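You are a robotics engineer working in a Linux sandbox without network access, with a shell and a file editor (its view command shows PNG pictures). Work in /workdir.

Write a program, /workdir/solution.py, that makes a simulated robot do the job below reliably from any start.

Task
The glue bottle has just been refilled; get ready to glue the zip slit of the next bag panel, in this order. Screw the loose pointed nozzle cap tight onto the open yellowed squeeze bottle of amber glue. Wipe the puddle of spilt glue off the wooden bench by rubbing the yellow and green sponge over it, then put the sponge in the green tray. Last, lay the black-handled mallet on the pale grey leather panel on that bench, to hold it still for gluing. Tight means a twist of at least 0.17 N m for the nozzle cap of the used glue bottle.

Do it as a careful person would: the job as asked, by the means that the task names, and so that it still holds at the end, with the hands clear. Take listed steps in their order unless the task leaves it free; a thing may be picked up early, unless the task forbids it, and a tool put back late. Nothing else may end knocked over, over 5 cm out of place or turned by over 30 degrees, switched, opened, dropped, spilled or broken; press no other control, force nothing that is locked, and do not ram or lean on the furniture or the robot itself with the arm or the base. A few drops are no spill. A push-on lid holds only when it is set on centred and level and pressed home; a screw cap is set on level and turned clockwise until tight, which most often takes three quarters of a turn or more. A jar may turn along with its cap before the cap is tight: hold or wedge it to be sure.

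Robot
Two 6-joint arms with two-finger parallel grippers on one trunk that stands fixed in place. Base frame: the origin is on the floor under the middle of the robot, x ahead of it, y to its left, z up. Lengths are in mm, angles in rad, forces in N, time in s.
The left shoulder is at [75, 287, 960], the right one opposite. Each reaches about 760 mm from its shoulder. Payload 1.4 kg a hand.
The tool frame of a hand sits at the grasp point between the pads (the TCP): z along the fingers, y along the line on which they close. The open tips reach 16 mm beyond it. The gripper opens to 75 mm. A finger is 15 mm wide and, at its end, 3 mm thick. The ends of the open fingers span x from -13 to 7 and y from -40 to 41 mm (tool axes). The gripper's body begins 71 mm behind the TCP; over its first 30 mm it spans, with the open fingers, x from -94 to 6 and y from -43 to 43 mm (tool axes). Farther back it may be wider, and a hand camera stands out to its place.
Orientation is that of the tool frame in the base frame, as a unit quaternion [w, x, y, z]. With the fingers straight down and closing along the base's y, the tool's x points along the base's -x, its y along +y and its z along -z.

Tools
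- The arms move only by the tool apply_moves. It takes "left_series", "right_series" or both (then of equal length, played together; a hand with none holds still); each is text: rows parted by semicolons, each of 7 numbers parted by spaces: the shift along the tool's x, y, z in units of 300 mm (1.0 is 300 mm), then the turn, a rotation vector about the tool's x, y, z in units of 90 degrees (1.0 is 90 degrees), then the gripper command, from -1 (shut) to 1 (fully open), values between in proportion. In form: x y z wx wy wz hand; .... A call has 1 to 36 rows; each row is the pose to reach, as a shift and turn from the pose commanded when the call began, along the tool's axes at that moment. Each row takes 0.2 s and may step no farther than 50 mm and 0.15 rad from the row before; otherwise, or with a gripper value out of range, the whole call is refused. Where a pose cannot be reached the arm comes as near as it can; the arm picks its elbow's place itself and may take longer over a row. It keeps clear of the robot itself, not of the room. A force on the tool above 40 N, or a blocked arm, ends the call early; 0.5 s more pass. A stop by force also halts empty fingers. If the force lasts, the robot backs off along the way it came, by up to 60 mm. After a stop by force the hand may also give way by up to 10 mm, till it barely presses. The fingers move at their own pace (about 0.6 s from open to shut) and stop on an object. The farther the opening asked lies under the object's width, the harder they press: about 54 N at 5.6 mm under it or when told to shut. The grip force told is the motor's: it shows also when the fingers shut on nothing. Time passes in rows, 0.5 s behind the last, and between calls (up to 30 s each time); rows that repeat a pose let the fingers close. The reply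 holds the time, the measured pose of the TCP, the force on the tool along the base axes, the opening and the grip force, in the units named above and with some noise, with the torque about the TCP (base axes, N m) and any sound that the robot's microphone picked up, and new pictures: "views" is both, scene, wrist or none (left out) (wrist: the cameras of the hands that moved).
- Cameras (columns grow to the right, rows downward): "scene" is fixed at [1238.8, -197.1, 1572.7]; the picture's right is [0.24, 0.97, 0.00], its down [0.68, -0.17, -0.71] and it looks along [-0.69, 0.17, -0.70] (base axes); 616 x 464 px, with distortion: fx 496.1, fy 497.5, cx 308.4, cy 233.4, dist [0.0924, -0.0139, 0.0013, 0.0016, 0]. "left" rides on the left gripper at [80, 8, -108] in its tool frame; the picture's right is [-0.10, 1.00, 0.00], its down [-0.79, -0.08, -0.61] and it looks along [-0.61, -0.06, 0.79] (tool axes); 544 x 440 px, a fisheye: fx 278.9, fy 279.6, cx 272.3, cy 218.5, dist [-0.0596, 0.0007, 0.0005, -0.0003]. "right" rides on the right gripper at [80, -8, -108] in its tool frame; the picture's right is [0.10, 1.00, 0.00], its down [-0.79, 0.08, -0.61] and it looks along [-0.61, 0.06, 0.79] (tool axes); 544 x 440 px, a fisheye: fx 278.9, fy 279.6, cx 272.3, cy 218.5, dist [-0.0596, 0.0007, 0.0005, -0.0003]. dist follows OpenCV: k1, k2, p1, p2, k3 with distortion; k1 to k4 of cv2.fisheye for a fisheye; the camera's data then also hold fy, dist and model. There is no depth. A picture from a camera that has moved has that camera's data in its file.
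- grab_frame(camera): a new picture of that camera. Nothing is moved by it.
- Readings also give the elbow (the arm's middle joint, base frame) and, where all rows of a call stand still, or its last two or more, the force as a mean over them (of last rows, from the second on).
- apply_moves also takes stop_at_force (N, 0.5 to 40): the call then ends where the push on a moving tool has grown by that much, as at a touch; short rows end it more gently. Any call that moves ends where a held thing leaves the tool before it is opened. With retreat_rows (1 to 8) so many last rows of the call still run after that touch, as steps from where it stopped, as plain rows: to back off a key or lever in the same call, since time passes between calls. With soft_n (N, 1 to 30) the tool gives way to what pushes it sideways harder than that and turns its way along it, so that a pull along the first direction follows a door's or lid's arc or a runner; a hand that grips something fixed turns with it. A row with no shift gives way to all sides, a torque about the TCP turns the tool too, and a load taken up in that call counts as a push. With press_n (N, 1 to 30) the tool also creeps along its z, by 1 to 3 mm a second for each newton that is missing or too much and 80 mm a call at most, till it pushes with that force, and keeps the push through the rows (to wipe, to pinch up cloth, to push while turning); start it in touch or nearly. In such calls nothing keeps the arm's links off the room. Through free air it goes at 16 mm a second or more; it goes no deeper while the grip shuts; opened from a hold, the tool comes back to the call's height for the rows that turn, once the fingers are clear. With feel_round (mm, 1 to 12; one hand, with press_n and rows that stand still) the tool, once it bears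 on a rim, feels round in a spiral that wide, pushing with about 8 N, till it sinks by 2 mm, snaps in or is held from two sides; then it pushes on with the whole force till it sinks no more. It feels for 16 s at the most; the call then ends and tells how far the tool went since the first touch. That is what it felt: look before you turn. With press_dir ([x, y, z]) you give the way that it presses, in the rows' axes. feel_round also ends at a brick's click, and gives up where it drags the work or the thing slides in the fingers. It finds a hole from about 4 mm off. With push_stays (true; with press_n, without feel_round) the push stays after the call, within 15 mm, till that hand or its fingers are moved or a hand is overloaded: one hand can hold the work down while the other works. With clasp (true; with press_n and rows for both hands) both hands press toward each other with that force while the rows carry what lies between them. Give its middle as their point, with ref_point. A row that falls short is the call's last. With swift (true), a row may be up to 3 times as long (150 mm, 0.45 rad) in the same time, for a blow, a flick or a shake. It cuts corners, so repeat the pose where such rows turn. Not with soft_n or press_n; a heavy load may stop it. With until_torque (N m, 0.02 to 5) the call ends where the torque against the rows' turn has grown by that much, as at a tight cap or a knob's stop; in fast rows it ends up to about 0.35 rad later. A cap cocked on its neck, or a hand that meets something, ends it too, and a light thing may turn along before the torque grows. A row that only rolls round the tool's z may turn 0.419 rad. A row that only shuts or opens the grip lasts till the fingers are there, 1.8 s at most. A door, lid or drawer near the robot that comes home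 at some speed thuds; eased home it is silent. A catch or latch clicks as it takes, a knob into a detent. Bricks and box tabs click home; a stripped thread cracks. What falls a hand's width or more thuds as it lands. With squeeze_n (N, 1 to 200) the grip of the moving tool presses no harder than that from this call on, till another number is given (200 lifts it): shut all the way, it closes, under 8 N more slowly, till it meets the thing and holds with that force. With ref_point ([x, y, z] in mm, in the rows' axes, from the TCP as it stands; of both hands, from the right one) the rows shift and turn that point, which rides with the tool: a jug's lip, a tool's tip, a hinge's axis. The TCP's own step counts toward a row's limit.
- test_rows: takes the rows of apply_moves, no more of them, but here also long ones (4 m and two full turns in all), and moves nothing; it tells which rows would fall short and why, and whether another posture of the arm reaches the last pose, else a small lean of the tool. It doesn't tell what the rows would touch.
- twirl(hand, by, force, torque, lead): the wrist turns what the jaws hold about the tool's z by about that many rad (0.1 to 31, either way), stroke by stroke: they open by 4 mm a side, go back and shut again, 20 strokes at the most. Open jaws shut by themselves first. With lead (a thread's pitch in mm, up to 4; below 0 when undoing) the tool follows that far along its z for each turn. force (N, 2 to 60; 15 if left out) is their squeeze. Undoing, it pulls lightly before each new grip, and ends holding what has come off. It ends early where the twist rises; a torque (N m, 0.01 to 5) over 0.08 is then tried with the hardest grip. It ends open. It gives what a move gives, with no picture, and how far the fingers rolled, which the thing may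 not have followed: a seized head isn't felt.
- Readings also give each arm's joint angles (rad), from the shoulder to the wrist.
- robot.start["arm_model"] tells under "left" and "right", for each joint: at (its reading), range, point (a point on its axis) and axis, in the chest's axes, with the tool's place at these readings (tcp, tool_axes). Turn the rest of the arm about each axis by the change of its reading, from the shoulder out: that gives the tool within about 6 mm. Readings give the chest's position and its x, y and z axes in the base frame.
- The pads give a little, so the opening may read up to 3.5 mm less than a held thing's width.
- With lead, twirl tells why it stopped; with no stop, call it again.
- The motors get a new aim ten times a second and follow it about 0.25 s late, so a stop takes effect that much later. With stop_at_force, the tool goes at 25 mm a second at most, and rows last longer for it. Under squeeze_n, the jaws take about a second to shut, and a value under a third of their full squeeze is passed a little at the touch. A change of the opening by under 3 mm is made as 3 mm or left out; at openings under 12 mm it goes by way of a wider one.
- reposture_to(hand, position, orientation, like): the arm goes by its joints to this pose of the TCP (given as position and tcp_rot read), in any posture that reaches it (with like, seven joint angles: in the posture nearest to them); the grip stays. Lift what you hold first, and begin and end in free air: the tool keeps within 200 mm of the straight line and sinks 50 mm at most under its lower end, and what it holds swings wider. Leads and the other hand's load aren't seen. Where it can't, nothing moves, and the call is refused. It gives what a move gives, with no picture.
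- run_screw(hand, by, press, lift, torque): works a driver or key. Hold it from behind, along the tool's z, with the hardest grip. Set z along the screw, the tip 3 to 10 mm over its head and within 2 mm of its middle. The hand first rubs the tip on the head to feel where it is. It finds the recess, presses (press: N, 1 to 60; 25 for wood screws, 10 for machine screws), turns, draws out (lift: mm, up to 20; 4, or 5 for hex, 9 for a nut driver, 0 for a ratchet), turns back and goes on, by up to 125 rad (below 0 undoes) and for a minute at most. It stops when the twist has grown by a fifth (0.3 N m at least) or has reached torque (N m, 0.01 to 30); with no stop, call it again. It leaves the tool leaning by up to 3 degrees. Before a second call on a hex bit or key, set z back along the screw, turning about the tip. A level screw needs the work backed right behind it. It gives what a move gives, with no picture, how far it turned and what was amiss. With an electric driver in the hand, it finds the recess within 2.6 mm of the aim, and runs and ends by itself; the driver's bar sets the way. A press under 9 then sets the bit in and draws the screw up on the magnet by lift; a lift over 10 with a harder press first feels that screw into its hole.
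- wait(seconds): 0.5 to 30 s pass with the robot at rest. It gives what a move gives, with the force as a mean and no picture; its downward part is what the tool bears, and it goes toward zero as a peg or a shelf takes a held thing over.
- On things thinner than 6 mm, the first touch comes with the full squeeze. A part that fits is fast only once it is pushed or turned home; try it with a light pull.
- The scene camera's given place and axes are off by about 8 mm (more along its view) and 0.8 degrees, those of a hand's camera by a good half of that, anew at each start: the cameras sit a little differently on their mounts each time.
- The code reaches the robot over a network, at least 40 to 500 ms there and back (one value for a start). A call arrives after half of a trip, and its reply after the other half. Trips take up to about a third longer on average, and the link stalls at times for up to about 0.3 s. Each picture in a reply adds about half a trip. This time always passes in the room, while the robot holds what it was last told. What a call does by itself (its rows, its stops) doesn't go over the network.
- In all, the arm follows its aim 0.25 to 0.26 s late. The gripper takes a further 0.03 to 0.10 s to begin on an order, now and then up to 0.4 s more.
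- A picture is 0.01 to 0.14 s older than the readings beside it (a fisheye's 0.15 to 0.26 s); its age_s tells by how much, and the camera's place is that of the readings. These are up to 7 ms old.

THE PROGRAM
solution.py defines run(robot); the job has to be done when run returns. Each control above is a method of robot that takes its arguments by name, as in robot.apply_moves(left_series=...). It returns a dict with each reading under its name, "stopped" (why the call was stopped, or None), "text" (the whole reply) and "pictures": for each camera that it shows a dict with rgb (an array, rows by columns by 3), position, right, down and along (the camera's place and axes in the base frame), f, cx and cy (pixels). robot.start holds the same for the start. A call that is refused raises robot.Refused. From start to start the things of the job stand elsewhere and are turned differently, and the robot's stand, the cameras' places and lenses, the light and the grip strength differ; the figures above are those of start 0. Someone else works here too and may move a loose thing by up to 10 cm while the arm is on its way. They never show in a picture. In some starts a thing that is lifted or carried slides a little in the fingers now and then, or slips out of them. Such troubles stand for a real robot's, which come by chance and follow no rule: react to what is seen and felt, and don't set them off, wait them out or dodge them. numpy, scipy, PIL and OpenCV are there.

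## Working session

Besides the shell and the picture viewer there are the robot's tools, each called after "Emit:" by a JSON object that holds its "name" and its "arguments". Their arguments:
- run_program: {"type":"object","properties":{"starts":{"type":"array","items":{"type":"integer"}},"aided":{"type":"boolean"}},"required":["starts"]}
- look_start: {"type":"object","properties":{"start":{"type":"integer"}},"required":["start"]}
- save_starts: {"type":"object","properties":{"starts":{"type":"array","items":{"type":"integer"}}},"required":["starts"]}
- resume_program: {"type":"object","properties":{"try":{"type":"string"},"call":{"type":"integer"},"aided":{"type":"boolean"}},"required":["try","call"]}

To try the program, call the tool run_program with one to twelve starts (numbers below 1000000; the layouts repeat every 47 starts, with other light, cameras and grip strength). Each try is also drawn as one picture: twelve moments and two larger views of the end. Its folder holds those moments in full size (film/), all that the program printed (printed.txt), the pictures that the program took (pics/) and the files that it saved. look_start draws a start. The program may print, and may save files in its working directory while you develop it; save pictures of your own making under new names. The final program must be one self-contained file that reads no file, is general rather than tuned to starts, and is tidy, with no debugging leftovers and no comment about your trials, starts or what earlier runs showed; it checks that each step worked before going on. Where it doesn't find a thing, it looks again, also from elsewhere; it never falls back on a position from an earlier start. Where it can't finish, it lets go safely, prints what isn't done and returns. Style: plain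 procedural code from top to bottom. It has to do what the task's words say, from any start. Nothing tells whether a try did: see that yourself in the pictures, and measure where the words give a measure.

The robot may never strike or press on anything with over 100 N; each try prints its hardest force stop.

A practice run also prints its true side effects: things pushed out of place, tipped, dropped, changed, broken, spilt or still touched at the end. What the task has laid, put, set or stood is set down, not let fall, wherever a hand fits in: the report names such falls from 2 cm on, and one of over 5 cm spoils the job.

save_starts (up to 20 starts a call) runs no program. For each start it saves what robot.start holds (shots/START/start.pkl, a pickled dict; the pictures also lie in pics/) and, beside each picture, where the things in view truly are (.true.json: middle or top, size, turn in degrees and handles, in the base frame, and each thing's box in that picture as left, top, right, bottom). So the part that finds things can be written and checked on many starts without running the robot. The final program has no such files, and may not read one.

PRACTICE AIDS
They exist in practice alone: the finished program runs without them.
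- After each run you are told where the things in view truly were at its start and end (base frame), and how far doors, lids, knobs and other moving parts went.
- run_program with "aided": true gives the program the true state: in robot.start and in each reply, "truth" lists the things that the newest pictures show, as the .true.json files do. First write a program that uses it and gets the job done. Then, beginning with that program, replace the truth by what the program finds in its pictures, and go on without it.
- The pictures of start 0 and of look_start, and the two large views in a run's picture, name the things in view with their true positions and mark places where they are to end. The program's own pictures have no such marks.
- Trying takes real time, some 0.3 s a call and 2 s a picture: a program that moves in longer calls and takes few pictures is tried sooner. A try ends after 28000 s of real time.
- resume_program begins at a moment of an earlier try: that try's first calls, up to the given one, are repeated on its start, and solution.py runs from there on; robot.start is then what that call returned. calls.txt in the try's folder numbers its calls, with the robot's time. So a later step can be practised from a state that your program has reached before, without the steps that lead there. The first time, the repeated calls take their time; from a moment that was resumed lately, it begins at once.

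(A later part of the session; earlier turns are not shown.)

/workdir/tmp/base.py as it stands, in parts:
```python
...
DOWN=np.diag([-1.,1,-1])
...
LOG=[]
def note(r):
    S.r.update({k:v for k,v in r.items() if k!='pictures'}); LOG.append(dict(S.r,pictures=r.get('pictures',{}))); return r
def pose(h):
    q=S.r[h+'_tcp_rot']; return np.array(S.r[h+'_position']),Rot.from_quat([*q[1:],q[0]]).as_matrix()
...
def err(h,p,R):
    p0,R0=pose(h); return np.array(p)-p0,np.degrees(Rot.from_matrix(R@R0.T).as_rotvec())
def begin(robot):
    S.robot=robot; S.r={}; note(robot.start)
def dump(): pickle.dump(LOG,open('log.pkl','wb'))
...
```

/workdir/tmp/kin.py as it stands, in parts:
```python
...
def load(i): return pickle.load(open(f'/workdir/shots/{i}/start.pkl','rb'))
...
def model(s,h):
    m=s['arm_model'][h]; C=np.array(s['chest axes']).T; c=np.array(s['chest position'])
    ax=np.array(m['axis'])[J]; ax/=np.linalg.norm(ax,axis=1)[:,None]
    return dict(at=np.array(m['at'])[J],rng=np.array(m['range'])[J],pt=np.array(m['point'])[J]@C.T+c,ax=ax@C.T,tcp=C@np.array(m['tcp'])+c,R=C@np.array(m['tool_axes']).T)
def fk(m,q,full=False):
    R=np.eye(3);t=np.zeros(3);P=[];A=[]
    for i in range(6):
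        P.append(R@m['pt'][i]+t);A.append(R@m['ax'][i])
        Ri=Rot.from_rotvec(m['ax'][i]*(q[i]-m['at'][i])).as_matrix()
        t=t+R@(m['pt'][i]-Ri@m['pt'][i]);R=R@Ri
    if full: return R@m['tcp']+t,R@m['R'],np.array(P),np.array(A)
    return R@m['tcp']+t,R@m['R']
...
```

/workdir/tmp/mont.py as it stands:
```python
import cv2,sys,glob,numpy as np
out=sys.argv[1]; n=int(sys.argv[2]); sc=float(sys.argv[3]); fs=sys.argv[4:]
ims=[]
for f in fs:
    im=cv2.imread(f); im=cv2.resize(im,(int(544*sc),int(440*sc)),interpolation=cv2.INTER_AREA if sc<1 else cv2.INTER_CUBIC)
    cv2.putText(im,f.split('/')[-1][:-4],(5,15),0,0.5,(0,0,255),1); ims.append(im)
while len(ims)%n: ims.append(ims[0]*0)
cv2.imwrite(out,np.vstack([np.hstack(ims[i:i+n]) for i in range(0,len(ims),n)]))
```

```bash
cd /workdir; cat tmp/base.py > solution.py; cat >> solution.py <<'E'
def run(robot):
    begin(robot)
    h='right'
    cmd=np.zeros(3)
    def rel(path,g=1,**kw):
        nonlocal cmd
        rows=[np.r_[DOWN.T@np.array(d)/300,0,0,0,g] for d in path]
        r=note(robot.apply_moves(right_series=';'.join(' '.join(f'{v:.5f}' for v in r) for r in rows),**kw))
        cmd=cmd+np.array(path[-1]); LOG[-1]['cmd']=cmd.copy()
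        p=np.array(r['right_position']); print(np.array(path[-1]),p-p0-cmd,np.array(r['right_joint angles'])[[0,1,3,4,5,6]]*1000,err(h,p,DOWN)[1],np.array(r['right_wrist_force']))
    p0=pose(h)[0]
    d=np.array([440,-380,900])-p0
    rel([d*k/6 for k in (1,2,3,4,5,6,6)])
    rel([[0,0,0]]*5)
    for ax in range(3):
        e=np.eye(3)[ax]
        for s in [2]*4+[-2]*7+[2]*3:
            rel([e*s]*2)
    print('dither')
    for t in [[0,0,0],[1,0,0],[0,1,0],[0,0,1],[-1,-1,-1]]:
        v=np.array([4,6,12.])
        rel([t+v*a for a in (1,1,-0.8,-0.8,0.6,0.6,-0.45,-0.45,0.3,0.3,-0.15,-0.15,0,0)])
    print('same way')
    for t in [[0,0,0],[1,0,0],[0,1,0],[0,0,1],[-1,-1,-1]]:
        v=np.array([-6,6,20.])
        rel([t+v*a for a in (1,1,0.6,0.3,0.1,0,0)])
    dump()
E
```

```text
(no output)
```

Emit:
{"name": "run_program", "arguments": {"starts": [0]}}

```text
start 0: the program ran to its end; ended at 85 s after 54 calls; force stops 0; side effects: sponge was laid on the spill, not wiped over it; picture: runs/005_start0/film.png
truly, at the start (base frame, mm): used glue bottle middle [550.0, -141.0, 819.0], turned 105.0 degrees; sponge middle [460.0, 117.0, 776.0]; tray for finished tags top [506.0, 354.0, 763.0], turned -68.0 degrees; two-faced mallet middle [715.0, -285.0, 772.0], turned -160.0 degrees; top panel of the left pile middle [700.0, 14.0, 763.0], its own corners [[661.0, 128.0, 764.0], [599.0, -53.0, 762.0], [724.0, -96.0, 763.0], [786.0, 86.0, 762.0]], 100% lying open; nozzle cap of the used glue bottle middle [490.0, -310.0, 793.0], turned -90.0 degrees; tray for finished tags middle [506.0, 354.0, 772.0], turned -68.0 degrees
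truly, at the end (base frame, mm): used glue bottle middle [550.0, -141.0, 819.0], turned 105.0 degrees; sponge middle [460.0, 117.0, 776.0]; tray for finished tags top [506.0, 354.0, 763.0], turned -68.0 degrees; two-faced mallet middle [715.0, -285.0, 772.0], turned -160.0 degrees; top panel of the left pile middle [700.0, 14.0, 763.0], its own corners [[661.0, 128.0, 764.0], [599.0, -53.0, 762.0], [724.0, -96.0, 763.0], [786.0, 86.0, 762.0]], 100% lying open; nozzle cap of the used glue bottle middle [490.0, -310.0, 793.0], turned -90.0 degrees; glue brush middle [535.0, -726.0, 765.0], turned -87.0 degrees; tray for finished tags middle [506.0, 354.0, 772.0], turned -68.0 degrees; lid of the glue pot middle [560.0, -800.0, 818.0], turned -90.0 degrees; blunt bone folder middle [820.0, -579.0, 763.0], turned -78.0 degrees
 -188.] [ 0.   -0.11  0.  ] [-1.9 -0.6 -1.1]
[0. 0. 2.] [-2.4 -0.7 -2.4] [-188.  654. 1276. 1218. 1571. -188.] [-0.11 -0.34  0.  ] [-3.3  0.6 -1.3]
[0. 0. 2.] [-2.6 -0.5 -3.6] [-188.  654. 1272. 1223. 1571. -188.] [-0.11 -0.34  0.  ] [-5.2  0.1 -1.4]
[0. 0. 2.] [-1.1 -1.  -2.8] [-188.  654. 1260. 1230. 1571. -188.] [ 0.   -0.23  0.  ] [-3.1 -0.2 -1.6]
[0. 0. 2.] [-1.8 -1.1 -3.4] [-190.  654. 1257. 1237. 1571. -188.] [-0.11 -0.46  0.  ] [-3.4  0.6 -1.8]
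[-0. -0. -2.] [-1.6 -1.1 -1.4] [-190.  654. 1257. 1237. 1571. -188.] [-0.11 -0.46  0.  ] [-2.5  0.3 -1.7]
[-0. -0. -2.] [-1.2 -0.7  0.2] [-188.  654. 1257. 1236. 1571. -188.] [-0.11 -0.23  0.  ] [-1.7  0.4  0.5]
[-0. -0. -2.] [ 0.  -1.1  0.7] [-188.  654. 1262. 1225. 1571. -188.] [0.   0.11 0.  ] [ 2.3 -1.1  1.1]
[-0. -0. -2.] [ 0.3 -1.1  2.1] [-188.  654. 1264. 1222. 1571. -188.] [0.   0.23 0.  ] [ 1.2 -1.1  1.4]
[-0. -0. -2.] [-0.8 -0.6  0.5] [-188.  653. 1279. 1210. 1571. -188.] [ 0.   -0.11  0.  ] [ 2.1 -0.6  1.3]
[-0. -0. -2.] [-0.4 -0.8  2.2] [-188.  653. 1281. 1204. 1571. -188.] [0.   0.11 0.  ] [ 1.8 -0.5  0.9]
[-0. -0. -2.] [-0.1 -1.1  2.3] [-188.  654. 1288. 1197. 1571. -188.] [0.   0.23 0.  ] [ 0.4 -0.9  1. ]
[0. 0. 2.] [-0.3 -1.   0.4] [-188.  654. 1288. 1197. 1571. -188.] [0.   0.11 0.  ] [-2.7 -0.3  0. ]
[0. 0. 2.] [-1.7 -0.7 -1.3] [-188.  654. 1286. 1203. 1571. -188.] [ 0.   -0.11  0.  ] [-2.8  0.7 -1.1]
[0. 0. 2.] [-2.6 -0.6 -2.8] [-188.  654. 1286. 1208. 1571. -188.] [-0.11 -0.34  0.  ] [-4.   0.3 -1.4]
dither
[0. 0. 0.] [ 0.4  0.5 -1.2] [-185.  654. 1276. 1210. 1571. -185.] [0.   0.11 0.  ] [-1.7 -0.2 -0.2]
[1. 0. 0.] [-0.1  0.1 -0.9] [-187.  656. 1271. 1211. 1571. -185.] [0.   0.11 0.11] [ 0.   0.2 -0.2]
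[0. 1. 0.] [ 0.1  0.4 -0.5] [-183.  658. 1269. 1213. 1571. -182.] [0.   0.11 0.  ] [-1.5  0.   0.5]
[0. 0. 1.] [ 0.3 -0.2 -0.1] [-185.  658. 1264. 1218. 1571. -183.] [0.   0.23 0.  ] [2.9 0.2 1.9]
[-1. -1. -1.] [ 0.2 -0.1 -1.7] [-187.  656. 1274. 1211. 1571. -185.] [0.   0.   0.11] [ 1.5 -0.5  0.3]
same way
[0. 0. 0.] [-0.8  2.   2.3] [-183.  649. 1272. 1220. 1571. -182.] [0.   0.   0.11] [-1.5  1.1  0.7]
[1. 0. 0.] [0.7 1.8 3. ] [-183.  653. 1262. 1220. 1569. -180.] [0.   0.46 0.11] [-0.5  0.8  2.6]
[0. 1. 0.] [0.8 0.9 4.7] [-182.  648. 1262. 1222. 1569. -180.] [0.   0.57 0.11] [-0.1  0.1  1.6]
[0. 0. 1.] [0.5 0.9 3.5] [-182.  649. 1262. 1223. 1569. -180.] [0.   0.46 0.11] [-0.5  0.2  1.6]
[-1. -1. -1.] [1.1 1.3 4.5] [-183.  646. 1267. 1218. 1569. -183.] [0.11 0.57 0.  ] [-0.7  0.4  1.7]
```

```bash
cd /workdir; head -30 runs/005_start0/printed.txt | cut -c1-110; cat > tmp/t8.py <<'E'
from cam import *
from kin import *
def toolpose(r,h):
    q=r[h+'_tcp_rot']; return np.array(r[h+'_position']),Rot.from_quat([*q[1:],q[0]]).as_matrix()
L=pickle.load(open('/workdir/runs/004_start0/log.pkl','rb'))
for h in ['right','left']:
    m=model(L[0],h);E=[]
    for r in L:
        p,R=fk(m,np.array(r[h+'_joint angles'])[J]); p1,R1=toolpose(r,h); E.append(np.r_[p-p1,np.degrees(Rot.from_matrix(R@R1.T).as_rotvec())])
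    print(np.mean(E,0),np.std(E,0),np.abs(E).max(0))
E
cd tmp; python3 t8.py
```

```text
[ 161.2 -198.4 -131.3] [-5.3  0.4 -0.1] [-188.  639. 1299. 1210. 1573. -185.] [ 0.   -0.34  0.23] [-5.5  2.4 -
[0 0 0] [-5.2  0.4 -0.1] [-188.  639. 1299. 1210. 1573. -185.] [ 0.   -0.34  0.23] [-5.9  1.2 -0.6]
[2. 0. 0.] [-2.7  0.   0.1] [-187.  653. 1276. 1213. 1571. -185.] [0.   0.   0.11] [-3.8  0.9 -1.2]
[2. 0. 0.] [-1.7 -0.5  0.5] [-187.  663. 1257. 1220. 1571. -185.] [0.11 0.11 0.11] [-4.9  2.1 -0.8]
[2. 0. 0.] [-1.7 -0.4  0.5] [-185.  672. 1241. 1225. 1571. -185.] [0.11 0.23 0.11] [-5.4  0.4 -0.9]
[2. 0. 0.] [-1.6 -0.6  0.8] [-185.  681. 1225. 1234. 1571. -185.] [0.11 0.11 0.  ] [-5.   0.6 -0.5]
[-2. -0. -0.] [ 0.3 -1.   0.8] [-185.  681. 1227. 1232. 1571. -185.] [0.11 0.23 0.11] [-1.4  0.2  0.3]
[-2. -0. -0.] [ 0.3 -0.8 -1.3] [-187.  679. 1237. 1229. 1571. -185.] [ 0.   -0.23  0.11] [ 2.4 -0.2  1.5]
[-2. -0. -0.] [-0.8 -0.2 -4.5] [-187.  679. 1253. 1223. 1571. -185.] [-0.11 -0.8   0.11] [ 4.5 -1.6  0.4]
[-2. -0. -0.] [-1.3  0.2 -6.9] [-187.  675. 1271. 1216. 1571. -185.] [-0.23 -1.03  0.11] [ 5.2 -1.3  0.1]
[-2. -0. -0.] [-1.   0.4 -5.9] [-187.  667. 1281. 1213. 1571. -185.] [-0.23 -1.03  0.11] [ 4.8 -1.   0.3]
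[-2. -0. -0.] [-0.4  0.3 -6. ] [-188.  660. 1290. 1210. 1571. -185.] [-0.23 -1.03  0.11] [ 5.7 -1.4 -0.6]
[-2. -0. -0.] [-0.3  0.6 -5.6] [-188.  651. 1304. 1206. 1571. -185.] [-0.23 -1.03  0.11] [ 5.9 -1.4  0.4]
[2. 0. 0.] [-2.3  0.7 -5.5] [-187.  651. 1302. 1206. 1571. -185.] [-0.23 -1.03  0.11] [ 1.1  0.1 -1. ]
[2. 0. 0.] [-2.7  0.4 -3.7] [-187.  653. 1293. 1210. 1571. -185.] [-0.11 -0.69  0.11] [-2.4  0.5 -1.7]
[2. 0. 0.] [-1.1  0.4 -1.1] [-187.  653. 1279. 1211. 1571. -185.] [ 0.   -0.11  0.11] [-4.   0.  -1.7]
[0. 2. 0.] [-1.  -0.8 -0.8] [-185.  653. 1279. 1211. 1571. -185.] [ 0.   -0.11  0.  ] [-1.8 -0.6 -0.3]
[0. 2. 0.] [-0.6 -1.5 -0.9] [-182.  653. 1279. 1211. 1571. -182.] [ 0.   -0.11 -0.11] [1.2 0.  1.5]
[0. 2. 0.] [-0.2 -1.6 -0.9] [-176.  653. 1279. 1211. 1571. -178.] [ 0.   -0.11 -0.11] [ 0.7 -0.6  0.9]
[0. 2. 0.] [-0.6 -1.4 -1.4] [-171.  653. 1281. 1211. 1571. -173.] [ 0.   -0.23 -0.11] [-0.4 -0.4 -0.4]
[-0. -2. -0.] [-0.7  0.1 -1.4] [-173.  653. 1281. 1211. 1571. -175.] [ 0.   -0.23 -0.11] [-1.   0.  -0.7]
[-0. -2. -0.] [-0.8  0.7 -1.5] [-176.  653. 1281. 1211. 1571. -176.] [ 0.   -0.23  0.  ] [-1.8 -0.3  0.1]
[-0. -2. -0.] [-1.1  1.8 -1.3] [-178.  653. 1281. 1211. 1571. -178.] [ 0.   -0.23  0.  ] [-2.6 -0.6 -0.4]
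[-0. -2. -0.] [-1.6  1.6 -1.4] [-183.  653. 1281. 1211. 1571. -183.] [ 0.   -0.23  0.  ] [-3.3  1.1 -0.4]
[-0. -2. -0.] [-2.   2.  -1.6] [-187.  653. 1281. 1211. 1571. -187.] [ 0.   -0.23  0.11] [-3.1  1.3 -0.6]
[-0. -2. -0.] [-1.5  2.1 -1.1] [-192.  654. 1278. 1213. 1571. -190.] [ 0.   -0.11  0.11] [-4.6  1.8 -1.2]
[-0. -2. -0.] [-1.8  2.2 -0.8] [-195.  653. 1278. 1213. 1571. -194.] [ 0.   -0.11  0.11] [-4.   1.8 -1.3]
[0. 2. 0.] [-1.5  1.2 -0.7] [-194.  654. 1278. 1213. 1571. -194.] [ 0.   -0.11  0.  ] [-4.4  0.7 -0.7]
[0. 2. 0.] [-1.3  0.  -0.8] [-192.  653. 1278. 1213. 1571. -192.] [ 0.   -0.11 -0.11] [-2.   0.6 -0.9]
[0. 2. 0.] [-1.1 -1.1 -0.8] [-188.  654. 1278. 1213. 1571. -188.] [ 0.   -0.11  0.  ] [-1.9 -0.6 -1.1]
[-0.19 -0.21  0.27  0.    0.   -0.02] [0.22 0.26 0.31 0.06 0.07 0.04] [0.72 0.9  0.91 0.14 0.18 0.14]
[-0.18 -0.24  0.28 -0.01  0.07 -0.01] [0.15 0.22 0.24 0.03 0.06 0.04] [0.62 0.68 0.78 0.08 0.13 0.1 ]
```

```bash
cd /workdir; mkdir -p src; cat > src/a_core.py <<'E'
"""Cap the glue bottle, wipe up the spilt glue, and weight the leather panel with the mallet.

The arms' readings are some degrees off, so every picture is first located against the grain of
the bench top. All places below are in that bench map's frame (mm, close to the base frame).
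"""
import itertools
from types import SimpleNamespace

import cv2
import numpy as np
from scipy.optimize import least_squares
from scipy.spatial.transform import Rotation

BENCH = 760.0                      # height of the bench top
UP = np.array([0.0, 0.0, 1.0])
FINGERS_DOWN = np.diag([-1.0, 1.0, -1.0])
JOINTS = [0, 1, 3, 4, 5, 6]        # the six real joints among the seven that are read
OPEN_TIPS = np.array([[7.0, -39.3, 16.0], [7.0, 39.3, 16.0]])   # tool frame, corners facing the camera

CELL = 1.5                         # mm per cell of the bench map
MAP_X, MAP_Y = np.arange(230, 1020, CELL), np.arange(-780, 680, CELL)
MAP_XY = np.stack(np.meshgrid(MAP_X, MAP_Y, indexing="ij"), -1).astype(np.float32)

world = SimpleNamespace(robot=None, read={}, arms={}, scene=None, grain=None, weight=None)


class Trouble(Exception):
    """A step cannot be finished."""


# ---------------------------------------------------------------- geometry and cameras

def turn(vector):
    return Rotation.from_rotvec(vector).as_matrix()


def rotvec(R):
    return Rotation.from_matrix(R).as_rotvec()


def unit(v):
    return np.asarray(v, float) / (np.linalg.norm(v, axis=-1, keepdims=True) + 1e-12)


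def heading(angle):
    return np.array([np.cos(angle), np.sin(angle)])


def at(xy, height):
    """The point(s) at that height over the bench."""
    xy = np.asarray(xy)[..., :2]
    return np.concatenate([xy, np.full(xy.shape[:-1] + (1,), BENCH + height, np.float32)], -1)


def hand_axes(yaw, lean=0.0, toward=None):
    """Fingers down with the hand's body toward yaw, then tips swung out by lean toward a heading."""
    toward = yaw if toward is None else toward
    return turn(lean * np.array([np.sin(toward), -np.cos(toward), 0])) @ turn(yaw * UP) @ FINGERS_DOWN


def to_pixels(view, X):
    """Pixels of points given in the camera's own axes."""
    d = view.dist
    if view.fisheye:
        r = np.hypot(X[..., 0], X[..., 1]) + 1e-6
        t = np.arctan2(r, X[..., 2])
        s = t * t
        k = t * (1 + s * (d[0] + s * (d[1] + s * (d[2] + s * d[3])))) / r
        x, y = X[..., 0] * k, X[..., 1] * k
    else:
        z = np.maximum(X[..., 2], 1.0)
        a, b = np.clip(X[..., 0] / z, -1.5, 1.5), np.clip(X[..., 1] / z, -1.5, 1.5)
        s = np.minimum(a * a + b * b, 1.5)
        k = 1 + s * (d[0] + s * (d[1] + s * d[4]))
        x = a * k + 2 * d[2] * a * b + d[3] * (s + 2 * a * a)
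        y = b * k + d[2] * (s + 2 * b * b) + 2 * d[3] * a * b
    return np.stack([view.fx * x + view.cx, view.fy * y + view.cy], -1)


def project(view, X):
    X = np.asarray(X, np.float32)
    return to_pixels(view, (X - view.p.astype(np.float32)) @ view.R.astype(np.float32))


def sample(image, uv, outside=0.0):
    """The image's values at these pixels, interpolated."""
    flat = np.asarray(uv, np.float32).reshape(-1, 2)
    grid = np.resize(flat, (len(flat) // 1024 + 1, 1024, 2))
    out = cv2.remap(image, grid, None, cv2.INTER_LINEAR, borderMode=cv2.BORDER_CONSTANT, borderValue=(outside,) * 4)
    return out.reshape((-1,) + image.shape[2:])[:len(flat)].reshape(uv.shape[:-1] + image.shape[2:])


def on_bench(rays, p, R):
    """Where rays (camera axes) from a camera at p, R meet the bench top."""
    v = rays @ R.T
    return p[:2] + v[:, :2] * ((BENCH - p[2]) / np.minimum(v[:, 2], -0.02))[:, None]


def rays_to(view, xy):
    return unit((at(xy, 0) - view.p) @ view.R)


def nudged(p, R, x):
    """A pose shifted by x[:3] and turned by x[3:], given as mm at a radius of 200 mm."""
    return p + x[:3], turn(x[3:] / 200) @ R


def pose_gap(p, R, p0, R0):
    return np.r_[p - p0, 200 * rotvec(R @ R0.T)]


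def make_view(picture, name):
    """A picture with its lens, its pose as told, and its colours relative to the bench's."""
    u, _, vt = np.linalg.svd(np.array([picture["right"], picture["down"], picture["along"]], float).T)
    view = SimpleNamespace(name=name, rgb=picture["rgb"], p=np.array(picture["position"], float), R=u @ vt,
                           fx=picture["f"], fy=picture.get("fy", picture["f"]), cx=picture["cx"], cy=picture["cy"],
                           dist=[float(d) for d in picture.get("dist", [0] * 5)],
                           fisheye=picture.get("model") == "fisheye", located=False)
    soft = np.log(cv2.GaussianBlur(view.rgb.astype(np.float32), (0, 0), 0.8) + 6)
    red, yellow, light = soft[..., 0] - soft[..., 1], soft[..., 1] - soft[..., 2], soft[..., 1]
    tan = (red > 0.03) & (red < 0.38) & (yellow > 0.2) & (yellow < 0.75) & (soft[..., 0] > np.log(120))
    if tan.sum() < 500:
        tan = light > np.median(light)
    view.red, view.yellow, view.light = (c - np.median(c[tan]) for c in (red, yellow, light))
    view.wood = (np.abs(view.red) < 0.07) & (np.abs(view.yellow) < 0.1) & (view.light > -0.5)
    return view


# ---------------------------------------------------------------- locating a camera by the bench's grain

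def grain_of(view):
    """The bench's grain as this view shows it from above, and how finely it shows each cell."""
    X = at(MAP_XY, 0)
    uv = project(view, X)
    far2 = ((X - view.p.astype(np.float32)) ** 2).sum(-1)
    pixel = far2 / (view.fx * float(view.p[2] - BENCH))
    wood = cv2.erode(view.wood.astype(np.uint8), np.ones((5, 5), np.uint8)).astype(np.float32)
    seen = ((sample(wood, uv) > 0.9) & (pixel < 6)).astype(np.float32)
    grey = np.log(view.rgb.astype(np.float32).mean(2) + 4)
    grey = sample(cv2.GaussianBlur(grey, (0, 0), 0.6), uv) * seen
    fine, broad = (cv2.GaussianBlur(grey, (0, 0), s) / (cv2.GaussianBlur(seen, (0, 0), s) + 1e-6) for s in (0.9, 4))
    grain = (fine - broad) * seen
    spread = 1.48 * np.median(np.abs(grain[seen > 0])) if seen.any() else 1.0
    return np.clip(grain / (spread + 1e-6), -3, 3), seen / (2 + pixel ** 2)


def match_grain(a, seen_a, b, seen_b, reach, stride=18):
    """Places in map a, and the places within reach cells of them where map b shows the same grain."""
    half = 15
    w = half + reach
    cover = [cv2.blur((s > 0).astype(np.float32), (2 * half + 1,) * 2) for s in (seen_a, seen_b)]
    pairs = []
    for i, j in itertools.product(range(w, a.shape[0] - w, stride), range(w, a.shape[1] - w, stride)):
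        if cover[0][i, j] < 0.65 or cover[1][i, j] < 0.55:
            continue
        s = cv2.matchTemplate(b[i - w:i + w + 1, j - w:j + w + 1], a[i - half:i + half + 1, j - half:j + half + 1],
                              cv2.TM_CCORR_NORMED)
        m, n = np.unravel_index(s.argmax(), s.shape)
        if s[m, n] > 0.28 and min(m, n) > 0 and max(m, n) < 2 * reach:
            peak = [0.5 * (lo - hi) / (lo - 2 * s[m, n] + hi - 1e-9)
                    for lo, hi in ((s[m - 1, n], s[m + 1, n]), (s[m, n - 1], s[m, n + 1]))]
            pairs.append([MAP_XY[i, j], MAP_XY[i, j] + CELL * (np.array([m, n]) + peak - reach)])
    pairs = np.array(pairs, float).reshape(-1, 2, 2)
    return pairs[:, 0], pairs[:, 1]


def fit_to_map(view, reach):
    """Move the view's pose till its grain lies on the map's. Tells whether that succeeded."""
    for k, cells in enumerate((reach, 5, 3)):
        here, there = match_grain(*grain_of(view), world.grain, world.weight, cells, 18 if k == 0 else 13)
        if len(here) < 10:
            return False
        if k == 0:
            _, agree = cv2.findHomography(here, there, cv2.RANSAC, 2.5, maxIters=4000)
            if agree is None or agree.sum() < max(9, 0.2 * len(here)):
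                return False
            here, there = here[agree.ravel() > 0], there[agree.ravel() > 0]
        rays = rays_to(view, here)
        fit = least_squares(lambda x: np.r_[(on_bench(rays, *nudged(view.p, view.R, x)) - there).ravel(), 0.02 * x],
                            np.zeros(6), loss="soft_l1" if k == 0 else "cauchy", f_scale=0.7)
        view.p, view.R = nudged(view.p, view.R, fit.x)
    view.support = int((np.linalg.norm(fit.fun[:-6].reshape(-1, 2), axis=1) < 1.3).sum())
    return view.support >= max(14, 0.5 * len(here))


def locate(view, widely=False):
    """Find the view's true pose from the one it has; widely, also from guesses some degrees away."""
    p, R = view.p, view.R
    guesses = sorted(itertools.product((0, -1, 1), repeat=3), key=np.linalg.norm) if widely else [(0, 0, 0)]
    for guess in guesses:
        view.p, view.R = p, turn(np.radians([3.5, 3.5, 5]) * guess) @ R
        if fit_to_map(view, 26 if widely else 14):
            view.located = True
            return True
    view.p, view.R = p, R
    return False


def add_to_map(view):
    grain, weight = grain_of(view)
    total = world.weight + weight
    world.grain = (world.grain * world.weight + grain * weight) / (total + 1e-9)
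    world.weight = total


# ---------------------------------------------------------------- the arms' kinematics

def make_arm(name, start):
    model = start["arm_model"][name]
    C, c = np.array(start["chest axes"]).T, np.array(start["chest position"])
    u, _, vt = np.linalg.svd(C @ np.array(model["tool_axes"]).T)
    arm = SimpleNamespace(name=name, zero=np.array(model["at"])[JOINTS], limits=np.array(model["range"])[JOINTS],
                          points=np.array(model["point"])[JOINTS] @ C.T + c,
                          axes=unit(np.array(model["axis"])[JOINTS] @ C.T), tcp=C @ model["tcp"] + c, tool=u @ vt,
                          bias=np.zeros(6), grip=1.0)
    arm.aim = read_pose(arm)
    view = make_view(start["pictures"][name], name)
    arm.lens_p, arm.lens_R = arm.aim[1].T @ (view.p - arm.aim[0]), arm.aim[1].T @ view.R
    return arm


def chain(arm, q):
    """The tool's place and axes at these joint angles, and each joint's point and axis."""
    R, t, points, axes = np.eye(3), np.zeros(3), [], []
    for step, point, axis in zip(turn(arm.axes * (q - arm.zero)[:, None]), arm.points, arm.axes):
        points.append(R @ point + t)
        axes.append(R @ axis)
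        t, R = t + R @ (point - step @ point), R @ step
    return R @ arm.tcp + t, R @ arm.tool, np.array(points), np.array(axes)


def joints_for(arm, p, R, margin=0.06):
    """True joint angles for a pose, elbow up and clear of the limits, or None."""
    low, high = (arm.limits + arm.bias[:, None] + [margin, -margin]).T
    low[2] = max(low[2], 0.38)
    bearing = np.arctan2(*(p - arm.points[0])[1::-1])
    q = np.array([bearing * arm.axes[0, 2], 0.7, 1.3, 0.7, 1.57, 0.0])
    for _ in range(50):
        p0, R0, points, axes = chain(arm, q)
        gap = pose_gap(p, R, p0, R0)
        if np.linalg.norm(gap) < 0.05:
            return q
        J = np.vstack([np.cross(axes, p0 - points).T, 200 * axes.T])
        step = np.linalg.solve(J.T @ J + 20 * np.eye(6), J.T @ gap)
        q, before = np.clip(q + step * min(1, 0.5 / np.abs(step).max()), low, high), q
        if np.abs(q - before).max() < 2e-5:
            break
    return None


def read_joints(arm):
    return np.array(world.read[arm.name + "_joint angles"])[JOINTS]


def read_pose(arm):
    w, x, y, z = world.read[arm.name + "_tcp_rot"]
    return np.array(world.read[arm.name + "_position"]), Rotation.from_quat([x, y, z, w]).as_matrix()


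def tool_pose(arm):
    """Where the tool truly is: the reading, corrected by the joints' known bias."""
    q = read_joints(arm)
    p, R = chain(arm, q + arm.bias)[:2]
    return read_pose(arm)[0] + p - chain(arm, q)[0], R


def camera_pose(arm, p, R):
    return p + R @ arm.lens_p, R @ arm.lens_R


def opening(arm):
    return world.read[arm.name + "_opening"]


# ---------------------------------------------------------------- moving

def note(reply):
    world.read.update({key: value for key, value in reply.items() if key != "pictures"})
    return reply


def play(arm, poses, grip=None, **options):
    """Send poses (as the arm reads them) as rows, in as many calls as it takes. Gives why it stopped."""
    arm.grip = arm.grip if grip is None else grip
    for first in range(0, len(poses), 36):
        p0, R0 = arm.aim
        rows = [np.r_[R0.T @ (p - p0) / 300, rotvec(R0.T @ R) / (np.pi / 2), arm.grip]
                for p, R in poses[first:first + 36]]
        text = "; ".join(" ".join(f"{v:.5f}" for v in row) for row in rows)
        stopped = note(world.robot.apply_moves(**{arm.name + "_series": text}, **options))["stopped"]
        arm.aim = read_pose(arm) if stopped or "press_n" in options else poses[first:first + 36][-1]
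        if stopped:
            return stopped
    return None


def between(start, end, step):
    """Poses along the straight line from one pose to another, without the first."""
    shift, twist = end[0] - start[0], rotvec(end[1] @ start[1].T)
    n = int(max(np.linalg.norm(shift) / step, np.linalg.norm(twist) / min(0.13, step / 150))) + 1
    return [(start[0] + shift * k / n, turn(twist * k / n) @ start[1]) for k in range(1, n + 1)]


def need_joints(arm, p, R):
    q = joints_for(arm, p, R, 0.02)
    if q is None:
        raise Trouble(f"the {arm.name} hand cannot reach {np.round(p)}")
    return q - arm.bias


def glide(arm, points, R=None, step=30, **options):
    """Move the tool along straight lines through one or more points, turning to R on the first."""
    R = tool_pose(arm)[1] if R is None else R
    poses = [arm.aim]
    for p in np.atleast_2d(points):
        poses += between(poses[-1], chain(arm, need_joints(arm, p, R))[:2], step)
    return play(arm, poses[1:] + poses[-1:], **options)


def swing(arm, p, R, pace=1.0, **options):
    """Move the tool to a pose by turning all joints evenly; for long ways through free air."""
    q0, q1 = read_joints(arm), need_joints(arm, p, R)
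    path = [chain(arm, q0 + (q1 - q0) * s)[:2] for s in np.linspace(0, 1, 9)]
    longest = max(max(np.linalg.norm(b[0] - a[0]) / 40, np.linalg.norm(rotvec(b[1] @ a[1].T)) / 0.12)
                  for a, b in zip(path, path[1:]))
    n = int(8 * longest / pace) + 1
    poses = [arm.aim]
    for k in range(1, n + 1):
        poses += between(poses[-1], chain(arm, q0 + (q1 - q0) * k / n)[:2], 48)
    return play(arm, poses[1:] + poses[-1:], **options)


def settle(arm, p, R, within=0.8):
    """Come to rest at a pose in free air: a dying wiggle of every joint works off its friction."""
    wiggle = np.array([0.010, -0.016, 0.012, 0.016, 0.012, 0.012])
    for _ in range(4):
        q = need_joints(arm, p, R)
        poses = between(arm.aim, chain(arm, q)[:2], 30)
        poses += [chain(arm, q + wiggle * a)[:2] for a in (1, 1, -0.8, -0.8, 0.6, 0.6, -0.4, -0.4, 0.2, 0.2, 0, 0)]
        stopped = play(arm, poses)
        if stopped:
            return stopped
        gap = pose_gap(p, R, *tool_pose(arm))
        arm.aim = read_pose(arm)
        if np.linalg.norm(gap[:2]) < within and abs(gap[2]) < 3 * within and np.linalg.norm(gap[3:]) < 2.5 * within:
            break
    return None


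def set_grip(arm, width, squeeze=200):
    """Open or shut the fingers to a width in mm (0 shuts them on whatever is there)."""
    return play(arm, [arm.aim] * 4, 2 * width / 75 - 1, squeeze_n=squeeze)


# ---------------------------------------------------------------- looking

def snap(arm):
    """A picture from the hand's camera, posed by the arm's readings."""
    view = make_view(world.robot.grab_frame(camera=arm.name)["pictures"][arm.name], arm.name)
    view.q = read_joints(arm)
    view.p, view.R = camera_pose(arm, *tool_pose(arm))
    return view


def learn_bias(arm, view):
    """Change the joints' bias, as little as will do, so that the readings agree with a located view."""
    shift = read_pose(arm)[0] - chain(arm, read_joints(arm))[0]

    def gaps(x):
        p, R = chain(arm, view.q + arm.bias + x / 200)[:2]
        return np.r_[pose_gap(view.p, view.R, *camera_pose(arm, p + shift, R)), 0.08 * x]

    arm.bias = arm.bias + least_squares(gaps, np.zeros(6)).x / 200


def look(arm):
    """A located picture from the hand's camera; it also brings the arm's bias up to date."""
    view = snap(arm)
    if locate(view):
        learn_bias(arm, view)
    return view


def look_from_scene():
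    view = make_view(world.robot.grab_frame(camera="scene")["pictures"]["scene"], "scene")
    view.p, view.R, view.located = world.scene.p, world.scene.R, True
    return view


def fingertip(red, guess):
    """The pixel of the dark fingertip that points up the picture near a guess, or None."""
    u0, v0 = int(guess[0]) - 32, int(guess[1]) - 30
    patch = cv2.resize(red[v0:v0 + 76, u0:u0 + 65], None, fx=4, fy=4, interpolation=cv2.INTER_CUBIC)
    dark = patch < np.mean(np.percentile(patch, [5, 80]))
    n, labels, stats, _ = cv2.connectedComponentsWithStats(dark.astype(np.uint8))
    if n < 2:
        return None
    rows, columns = np.nonzero(labels == 1 + stats[1:, cv2.CC_STAT_AREA].argmax())
    top = rows.min()
    if top < 8 or not 30 < (rows == top + 40).sum() < 70:
        return None
    return np.array([u0 + (columns[rows < top + 12].mean() + 0.5) / 4 - 0.5, v0 + top / 4 - 0.5])


def find_camera_mount(arm, views):
    """Place the hand's camera on the tool by where it sees its own open fingertips."""
    def tips_from(lens_p):
        return to_pixels(views[0], (OPEN_TIPS - lens_p) @ arm.lens_R)

    reds = [view.rgb[..., 0].astype(np.float32) for view in views]
    tips = []
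    for guess in tips_from(arm.lens_p):
        found = [tip for tip in (fingertip(red, guess) for red in reds + [np.max(reds, 0)]) if tip is not None]
        if not found:
            raise Trouble(f"the {arm.name} camera does not show its fingertips")
        tips.append(np.median(found, 0))
    arm.lens_p = least_squares(lambda p: (tips_from(p) - tips).ravel(), arm.lens_p).x


def adjust_survey(views):
    """Refine the poses of all survey pictures and the arms' biases together, then redraw the map."""
    grains = [grain_of(view) for view in views]
    links = []
    for i, j in itertools.combinations(range(len(views)), 2):
        here, there = match_grain(*grains[i], *grains[j], 4, 24)
        if len(here) > 5:
            links.append((i, j, rays_to(views[i], here), rays_to(views[j], there)))
    arms = list(world.arms.values())

    def gaps(x):
        x = x.reshape(-1, 6)
        poses = [nudged(view.p, view.R, d) for view, d in zip(views, x)]
        scale = np.mean([(view.p[2] - BENCH) / (p[2] - BENCH) for view, (p, _) in zip(views, poses)])
        out = [scale * (on_bench(a, *poses[i]) - on_bench(b, *poses[j])).ravel() for i, j, a, b in links]
        out = [np.sign(e) * np.sqrt(np.log1p((e / 0.5) ** 2)) for e in out] + [0.1 * x[0]]
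        for arm, bias in zip(arms, x[-2:]):
            out.append(bias / 8)
            out += [1.5 * pose_gap(*pose, *camera_pose(arm, *chain(arm, view.q + bias / 200)[:2]))
                    for view, pose in zip(views, poses) if view.name == arm.name]
        return np.concatenate(out)

    start = np.r_[np.zeros(6 * len(views)), 200 * arms[0].bias, 200 * arms[1].bias]
    x = least_squares(gaps, start, ftol=1e-5, max_nfev=25).x.reshape(-1, 6)
    for arm, bias in zip(arms, x[-2:]):
        arm.bias = bias / 200
    world.weight = np.zeros_like(world.weight)
    for view, d in zip(views, x):
        view.p, view.R = nudged(view.p, view.R, d)
        add_to_map(view)


def survey():
    """Look over the bench with all three cameras, map its grain and calibrate both arms."""
    start = world.robot.start
    note(start)
    world.arms = {name: make_arm(name, start) for name in ("left", "right")}
    world.scene = make_view(start["pictures"]["scene"], "scene")
    world.grain, world.weight = grain_of(world.scene)
    lookouts = {"left": [(400, 80, -25, 12), (500, 220, 10, 28), (380, 380, 0, 10)],
                "right": [(400, -100, 25, 12), (520, -220, -10, 30), (400, -440, -5, 12)]}
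    waiting = []
    for arm in world.arms.values():
        views = []
        for x, y, yaw, lean in lookouts[arm.name]:
            swing(arm, at([x, y], 235), hand_axes(np.radians(yaw), np.radians(lean)), grip=1.0)
            views.append(snap(arm))
        find_camera_mount(arm, views)
        waiting += views
    done = [world.scene]
    for widely in (False, True, False, True):
        for view in [view for view in waiting if not view.located]:
            arm = world.arms[view.name]
            view.p, view.R = camera_pose(arm, *chain(arm, view.q + arm.bias)[:2])
            if locate(view) or (widely and locate(view, True)):
                learn_bias(arm, view)
                add_to_map(view)
                done.append(view)
    if {view.name for view in done} != {"scene", "left", "right"}:
        raise Trouble("the hand cameras could not be located over the bench")
    adjust_survey(done)
    return done
E
cat > src/dev.py <<'E'


# ---- dev
import pickle, time as _t
np.set_printoptions(precision=2,suppress=True,linewidth=170)
CALLS=[]; VIEWS=[]
class Spy:
    def __init__(s,r): s.r=r; s.start=r.start; s.Refused=r.Refused
    def __getattr__(s,n):
        f=getattr(s.r,n)
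        def g(**k):
            o=f(**k); CALLS.append((n,k,o)); return o
        return g
_mv=make_view
def make_view(p,n):
    v=_mv(p,n); v.call=len(CALLS); v.told=(v.p,v.R); VIEWS.append(v); return v
def dump():
    keep=('name','rgb','p','R','fx','fy','cx','cy','dist','fisheye','located','q','call','support','told')
    pickle.dump(dict(start=world.robot.start,calls=CALLS,views=[{k:getattr(v,k) for k in keep if hasattr(v,k)} for v in VIEWS],arms=world.arms),open('log.pkl','wb'))
def thing(name):
    return [t for t in world.robot.start['truth'] if t['name'].startswith(name) and 'centre' in t][0]
def deg(R,R0=None): return np.degrees(rotvec(R@(FINGERS_DOWN if R0 is None else R0).T))
E
cat > src/exp.py <<'E'
def run(robot):
    world.robot=Spy(robot)
    try:
        t=_t.process_time()
        V=survey()
        print('cpu',_t.process_time()-t,[(v.name,getattr(v,'support',0)) for v in V])
        print('scene',V[0].p-V[0].told[0],deg(V[0].R,V[0].told[1]))
        for a in world.arms.values(): print(a.name,np.degrees(a.bias),a.lens_p)
        arm=world.arms['right']
        cap=np.array(thing('nozzle')['centre'][:2]); bot=np.array(thing('used')['centre'][:2])
        def go(p,R):
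            swing(arm,p,R); settle(arm,p,R); pre=camera_pose(arm,*tool_pose(arm)); v=look(arm)
            print(v.call,p,v.located,getattr(v,'support',0),v.p-pre[0],deg(v.R,pre[1]))
        go(at(cap,160),hand_axes(0)); go(at(cap,90),hand_axes(0)); go(at(cap,35),hand_axes(0)); go(at(cap,35),hand_axes(1.2)); go(at(cap,165),hand_axes(0))
        for yaw in (-70,0,70):
            go(at(bot,165),hand_axes(np.radians(yaw)))
        go(at(bot+[0,-40],150),hand_axes(np.radians(70)))
        go(at(bot+[-40,-20],150),hand_axes(np.radians(20),0.4))
        look(world.arms['left']); look_from_scene()
    finally: dump()
E
cat src/a_core.py src/dev.py src/exp.py > solution.py
```

```text
(no output)
```

Emit:
{"name": "run_program", "arguments": {"starts": [3,38], "aided": true}}

```text
start 3: the program ran to its end; ended at 130 s after 57 calls; force stops 0; side effects: sponge was laid on the spill, not wiped over it; picture: runs/006_start3/film.png
truly, at the start (base frame, mm): used glue bottle middle [403.0, -237.0, 819.0], turned 91.0 degrees; sponge middle [451.0, 107.0, 776.0]; tray for finished tags top [515.0, 328.0, 763.0], turned 165.0 degrees; two-faced mallet middle [691.0, -289.0, 772.0], turned 128.0 degrees; top panel of the left pile middle [650.0, -36.0, 763.0], its own corners [[611.0, 78.0, 764.0], [549.0, -103.0, 762.0], [674.0, -146.0, 763.0], [736.0, 36.0, 762.0]], 100% lying open; nozzle cap of the used glue bottle middle [440.0, -360.0, 793.0], turned -90.0 degrees; tray for finished tags middle [515.0, 328.0, 772.0], turned 165.0 degrees
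truly, at the end (base frame, mm): used glue bottle middle [390.0, -231.0, 819.0], turned 78.0 degrees; sponge middle [451.0, 107.0, 776.0]; tray for finished tags top [515.0, 328.0, 763.0], turned 165.0 degrees; two-faced mallet middle [691.0, -289.0, 772.0], turned 128.0 degrees; top panel of the left pile middle [650.0, -36.0, 763.0], its own corners [[611.0, 78.0, 764.0], [549.0, -103.0, 762.0], [674.0, -146.0, 763.0], [736.0, 36.0, 762.0]], 100% lying open; nozzle cap of the used glue bottle middle [440.0, -360.0, 793.0], turned -90.0 degrees; tray for finished tags middle [515.0, 328.0, 772.0], turned 165.0 degrees; pencil middle [730.0, 360.0, 764.0], turned -80.0 degrees
cpu 5.695957073 [('scene', 0), ('left', 310), ('left', 394), ('left', 321), ('right', 402), ('right', 546), ('right', 558)]
scene [  5.71  12.31 -18.62] [0.02 0.5  1.01]
left [-0.37  0.98 -2.02  3.    0.87 -1.5 ] [  80.49    4.91 -108.44]
right [ 0.55 -0.06 -0.64 -0.3   0.11 -1.69] [  87.37   -6.74 -110.26]
18 [ 440. -360.  920.] True 511 [ 0.55 -0.65 -0.08] [ 0.13 -0.11 -0.07]
24 [ 440. -360.  850.] True 366 [-1.24  0.26 -0.25] [ 0.02 -0.18 -0.04]
27 [ 440. -360.  795.] True 225 [-0.3   0.46 -0.12] [-0.1  -0.    0.05]
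32 [ 440. -360.  795.] True 176 [ 0.39 -0.47 -0.42] [0.41 0.35 0.06]
35 [ 440. -360.  925.] True 536 [ 0.98  1.12 -0.87] [-0.37 -0.39  0.11]
38 [ 403. -237.  925.] True 426 [-0.22 -0.3  -1.83] [-0.74  0.19 -0.28]
42 [ 403. -237.  925.] True 537 [ 0.52 -0.47  0.28] [ 0.41 -0.12  0.17]
45 [ 403. -237.  925.] True 390 [0.1  0.36 0.58] [ 0.22  0.45 -0.09]
50 [ 403. -277.  910.] True 361 [-0.32 -0.45 -0.35] [ 0.14 -0.    0.05]
55 [ 363. -257.  910.] True 350 [-2.57 -0.94 -1.  ] [-0.25 -0.13 -0.1 ]

start 38: the program ran to its end; ended at 131 s after 55 calls; force stops 0; side effects: sponge was laid on the spill, not wiped over it; picture: runs/006_start38/film.png
truly, at the start (base frame, mm): used glue bottle middle [434.0, -238.0, 819.0], turned -147.0 degrees; sponge middle [474.0, 135.0, 776.0]; tray for finished tags top [537.0, 417.0, 763.0], turned 122.0 degrees; two-faced mallet middle [653.0, -306.0, 772.0], turned -56.0 degrees; top panel of the left pile middle [650.0, 14.0, 763.0], its own corners [[611.0, 128.0, 764.0], [549.0, -53.0, 762.0], [674.0, -96.0, 763.0], [736.0, 86.0, 762.0]], 100% lying open; nozzle cap of the used glue bottle middle [440.0, -310.0, 793.0], turned -90.0 degrees; glue brush middle [485.0, -726.0, 765.0], turned -87.0 degrees
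truly, at the end (base frame, mm): used glue bottle middle [380.0, -222.0, 819.0], turned -167.0 degrees; sponge middle [474.0, 135.0, 776.0]; tray for finished tags top [537.0, 417.0, 763.0], turned 122.0 degrees; two-faced mallet middle [653.0, -306.0, 772.0], turned -56.0 degrees; top panel of the left pile middle [650.0, 14.0, 763.0], its own corners [[611.0, 128.0, 764.0], [549.0, -53.0, 762.0], [674.0, -96.0, 763.0], [736.0, 86.0, 762.0]], 100% lying open; nozzle cap of the used glue bottle middle [440.0, -310.0, 793.0], turned -90.0 degrees; tray for finished tags middle [537.0, 417.0, 772.0], turned 122.0 degrees; pencil middle [730.0, 410.0, 764.0], turned -80.0 degrees
cpu 14.75320504 [('scene', 0), ('left', 145), ('left', 248), ('left', 358), ('right', 236), ('right', 345), ('right', 420)]
scene [  6.62 -37.65  -8.54] [-0.8  -0.05 -1.8 ]
left [ 1.35 -0.1  -0.11 -1.2   0.41  6.71] [  76.15    8.56 -105.05]
right [-2.19 -0.74  1.67  0.91 -2.18  0.1 ] [  85.16   -8.12 -113.28]
15 [ 440. -310.  920.] True 465 [ 2.09  0.03 -0.28] [-0.11 -0.08 -0.15]
21 [ 440. -310.  850.] True 392 [ 0.88 -0.62  0.5 ] [0.02 0.01 0.06]
25 [ 440. -310.  795.] True 149 [ 0.3  -0.34 -0.2 ] [-0.04 -0.11 -0.07]
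28 [ 440. -310.  795.] True 99 [-0.84  0.09 -0.72] [0.32 0.31 0.04]
34 [ 440. -310.  925.] True 433 [-0.15  1.36 -0.75] [-0.37 -0.24 -0.  ]
38 [ 434. -238.  925.] True 486 [-0.16 -2.21 -1.14] [-0.49  0.09 -0.07]
41 [ 434. -238.  925.] True 618 [-0.55  1.3  -0.03] [ 0.41 -0.03  0.13]
46 [ 434. -238.  925.] True 274 [-0.87  0.48  0.22] [ 0.15  0.3  -0.09]
49 [ 434. -278.  910.] True 201 [ 1.18 -0.7   0.19] [0.2  0.19 0.02]
53 [ 394. -258.  910.] True 360 [-0.18 -0.45 -0.14] [-0.18 -0.3  -0.05]
```

```bash
cd /workdir; python3 tmp/mont.py tmp/m.png 4 0.85 $(ls runs/006_start3/pics/*right.png | sed -n '7,14p') $(ls runs/006_start38/pics/*right.png | sed -n '7,10p')
```

```text
(no output)
```

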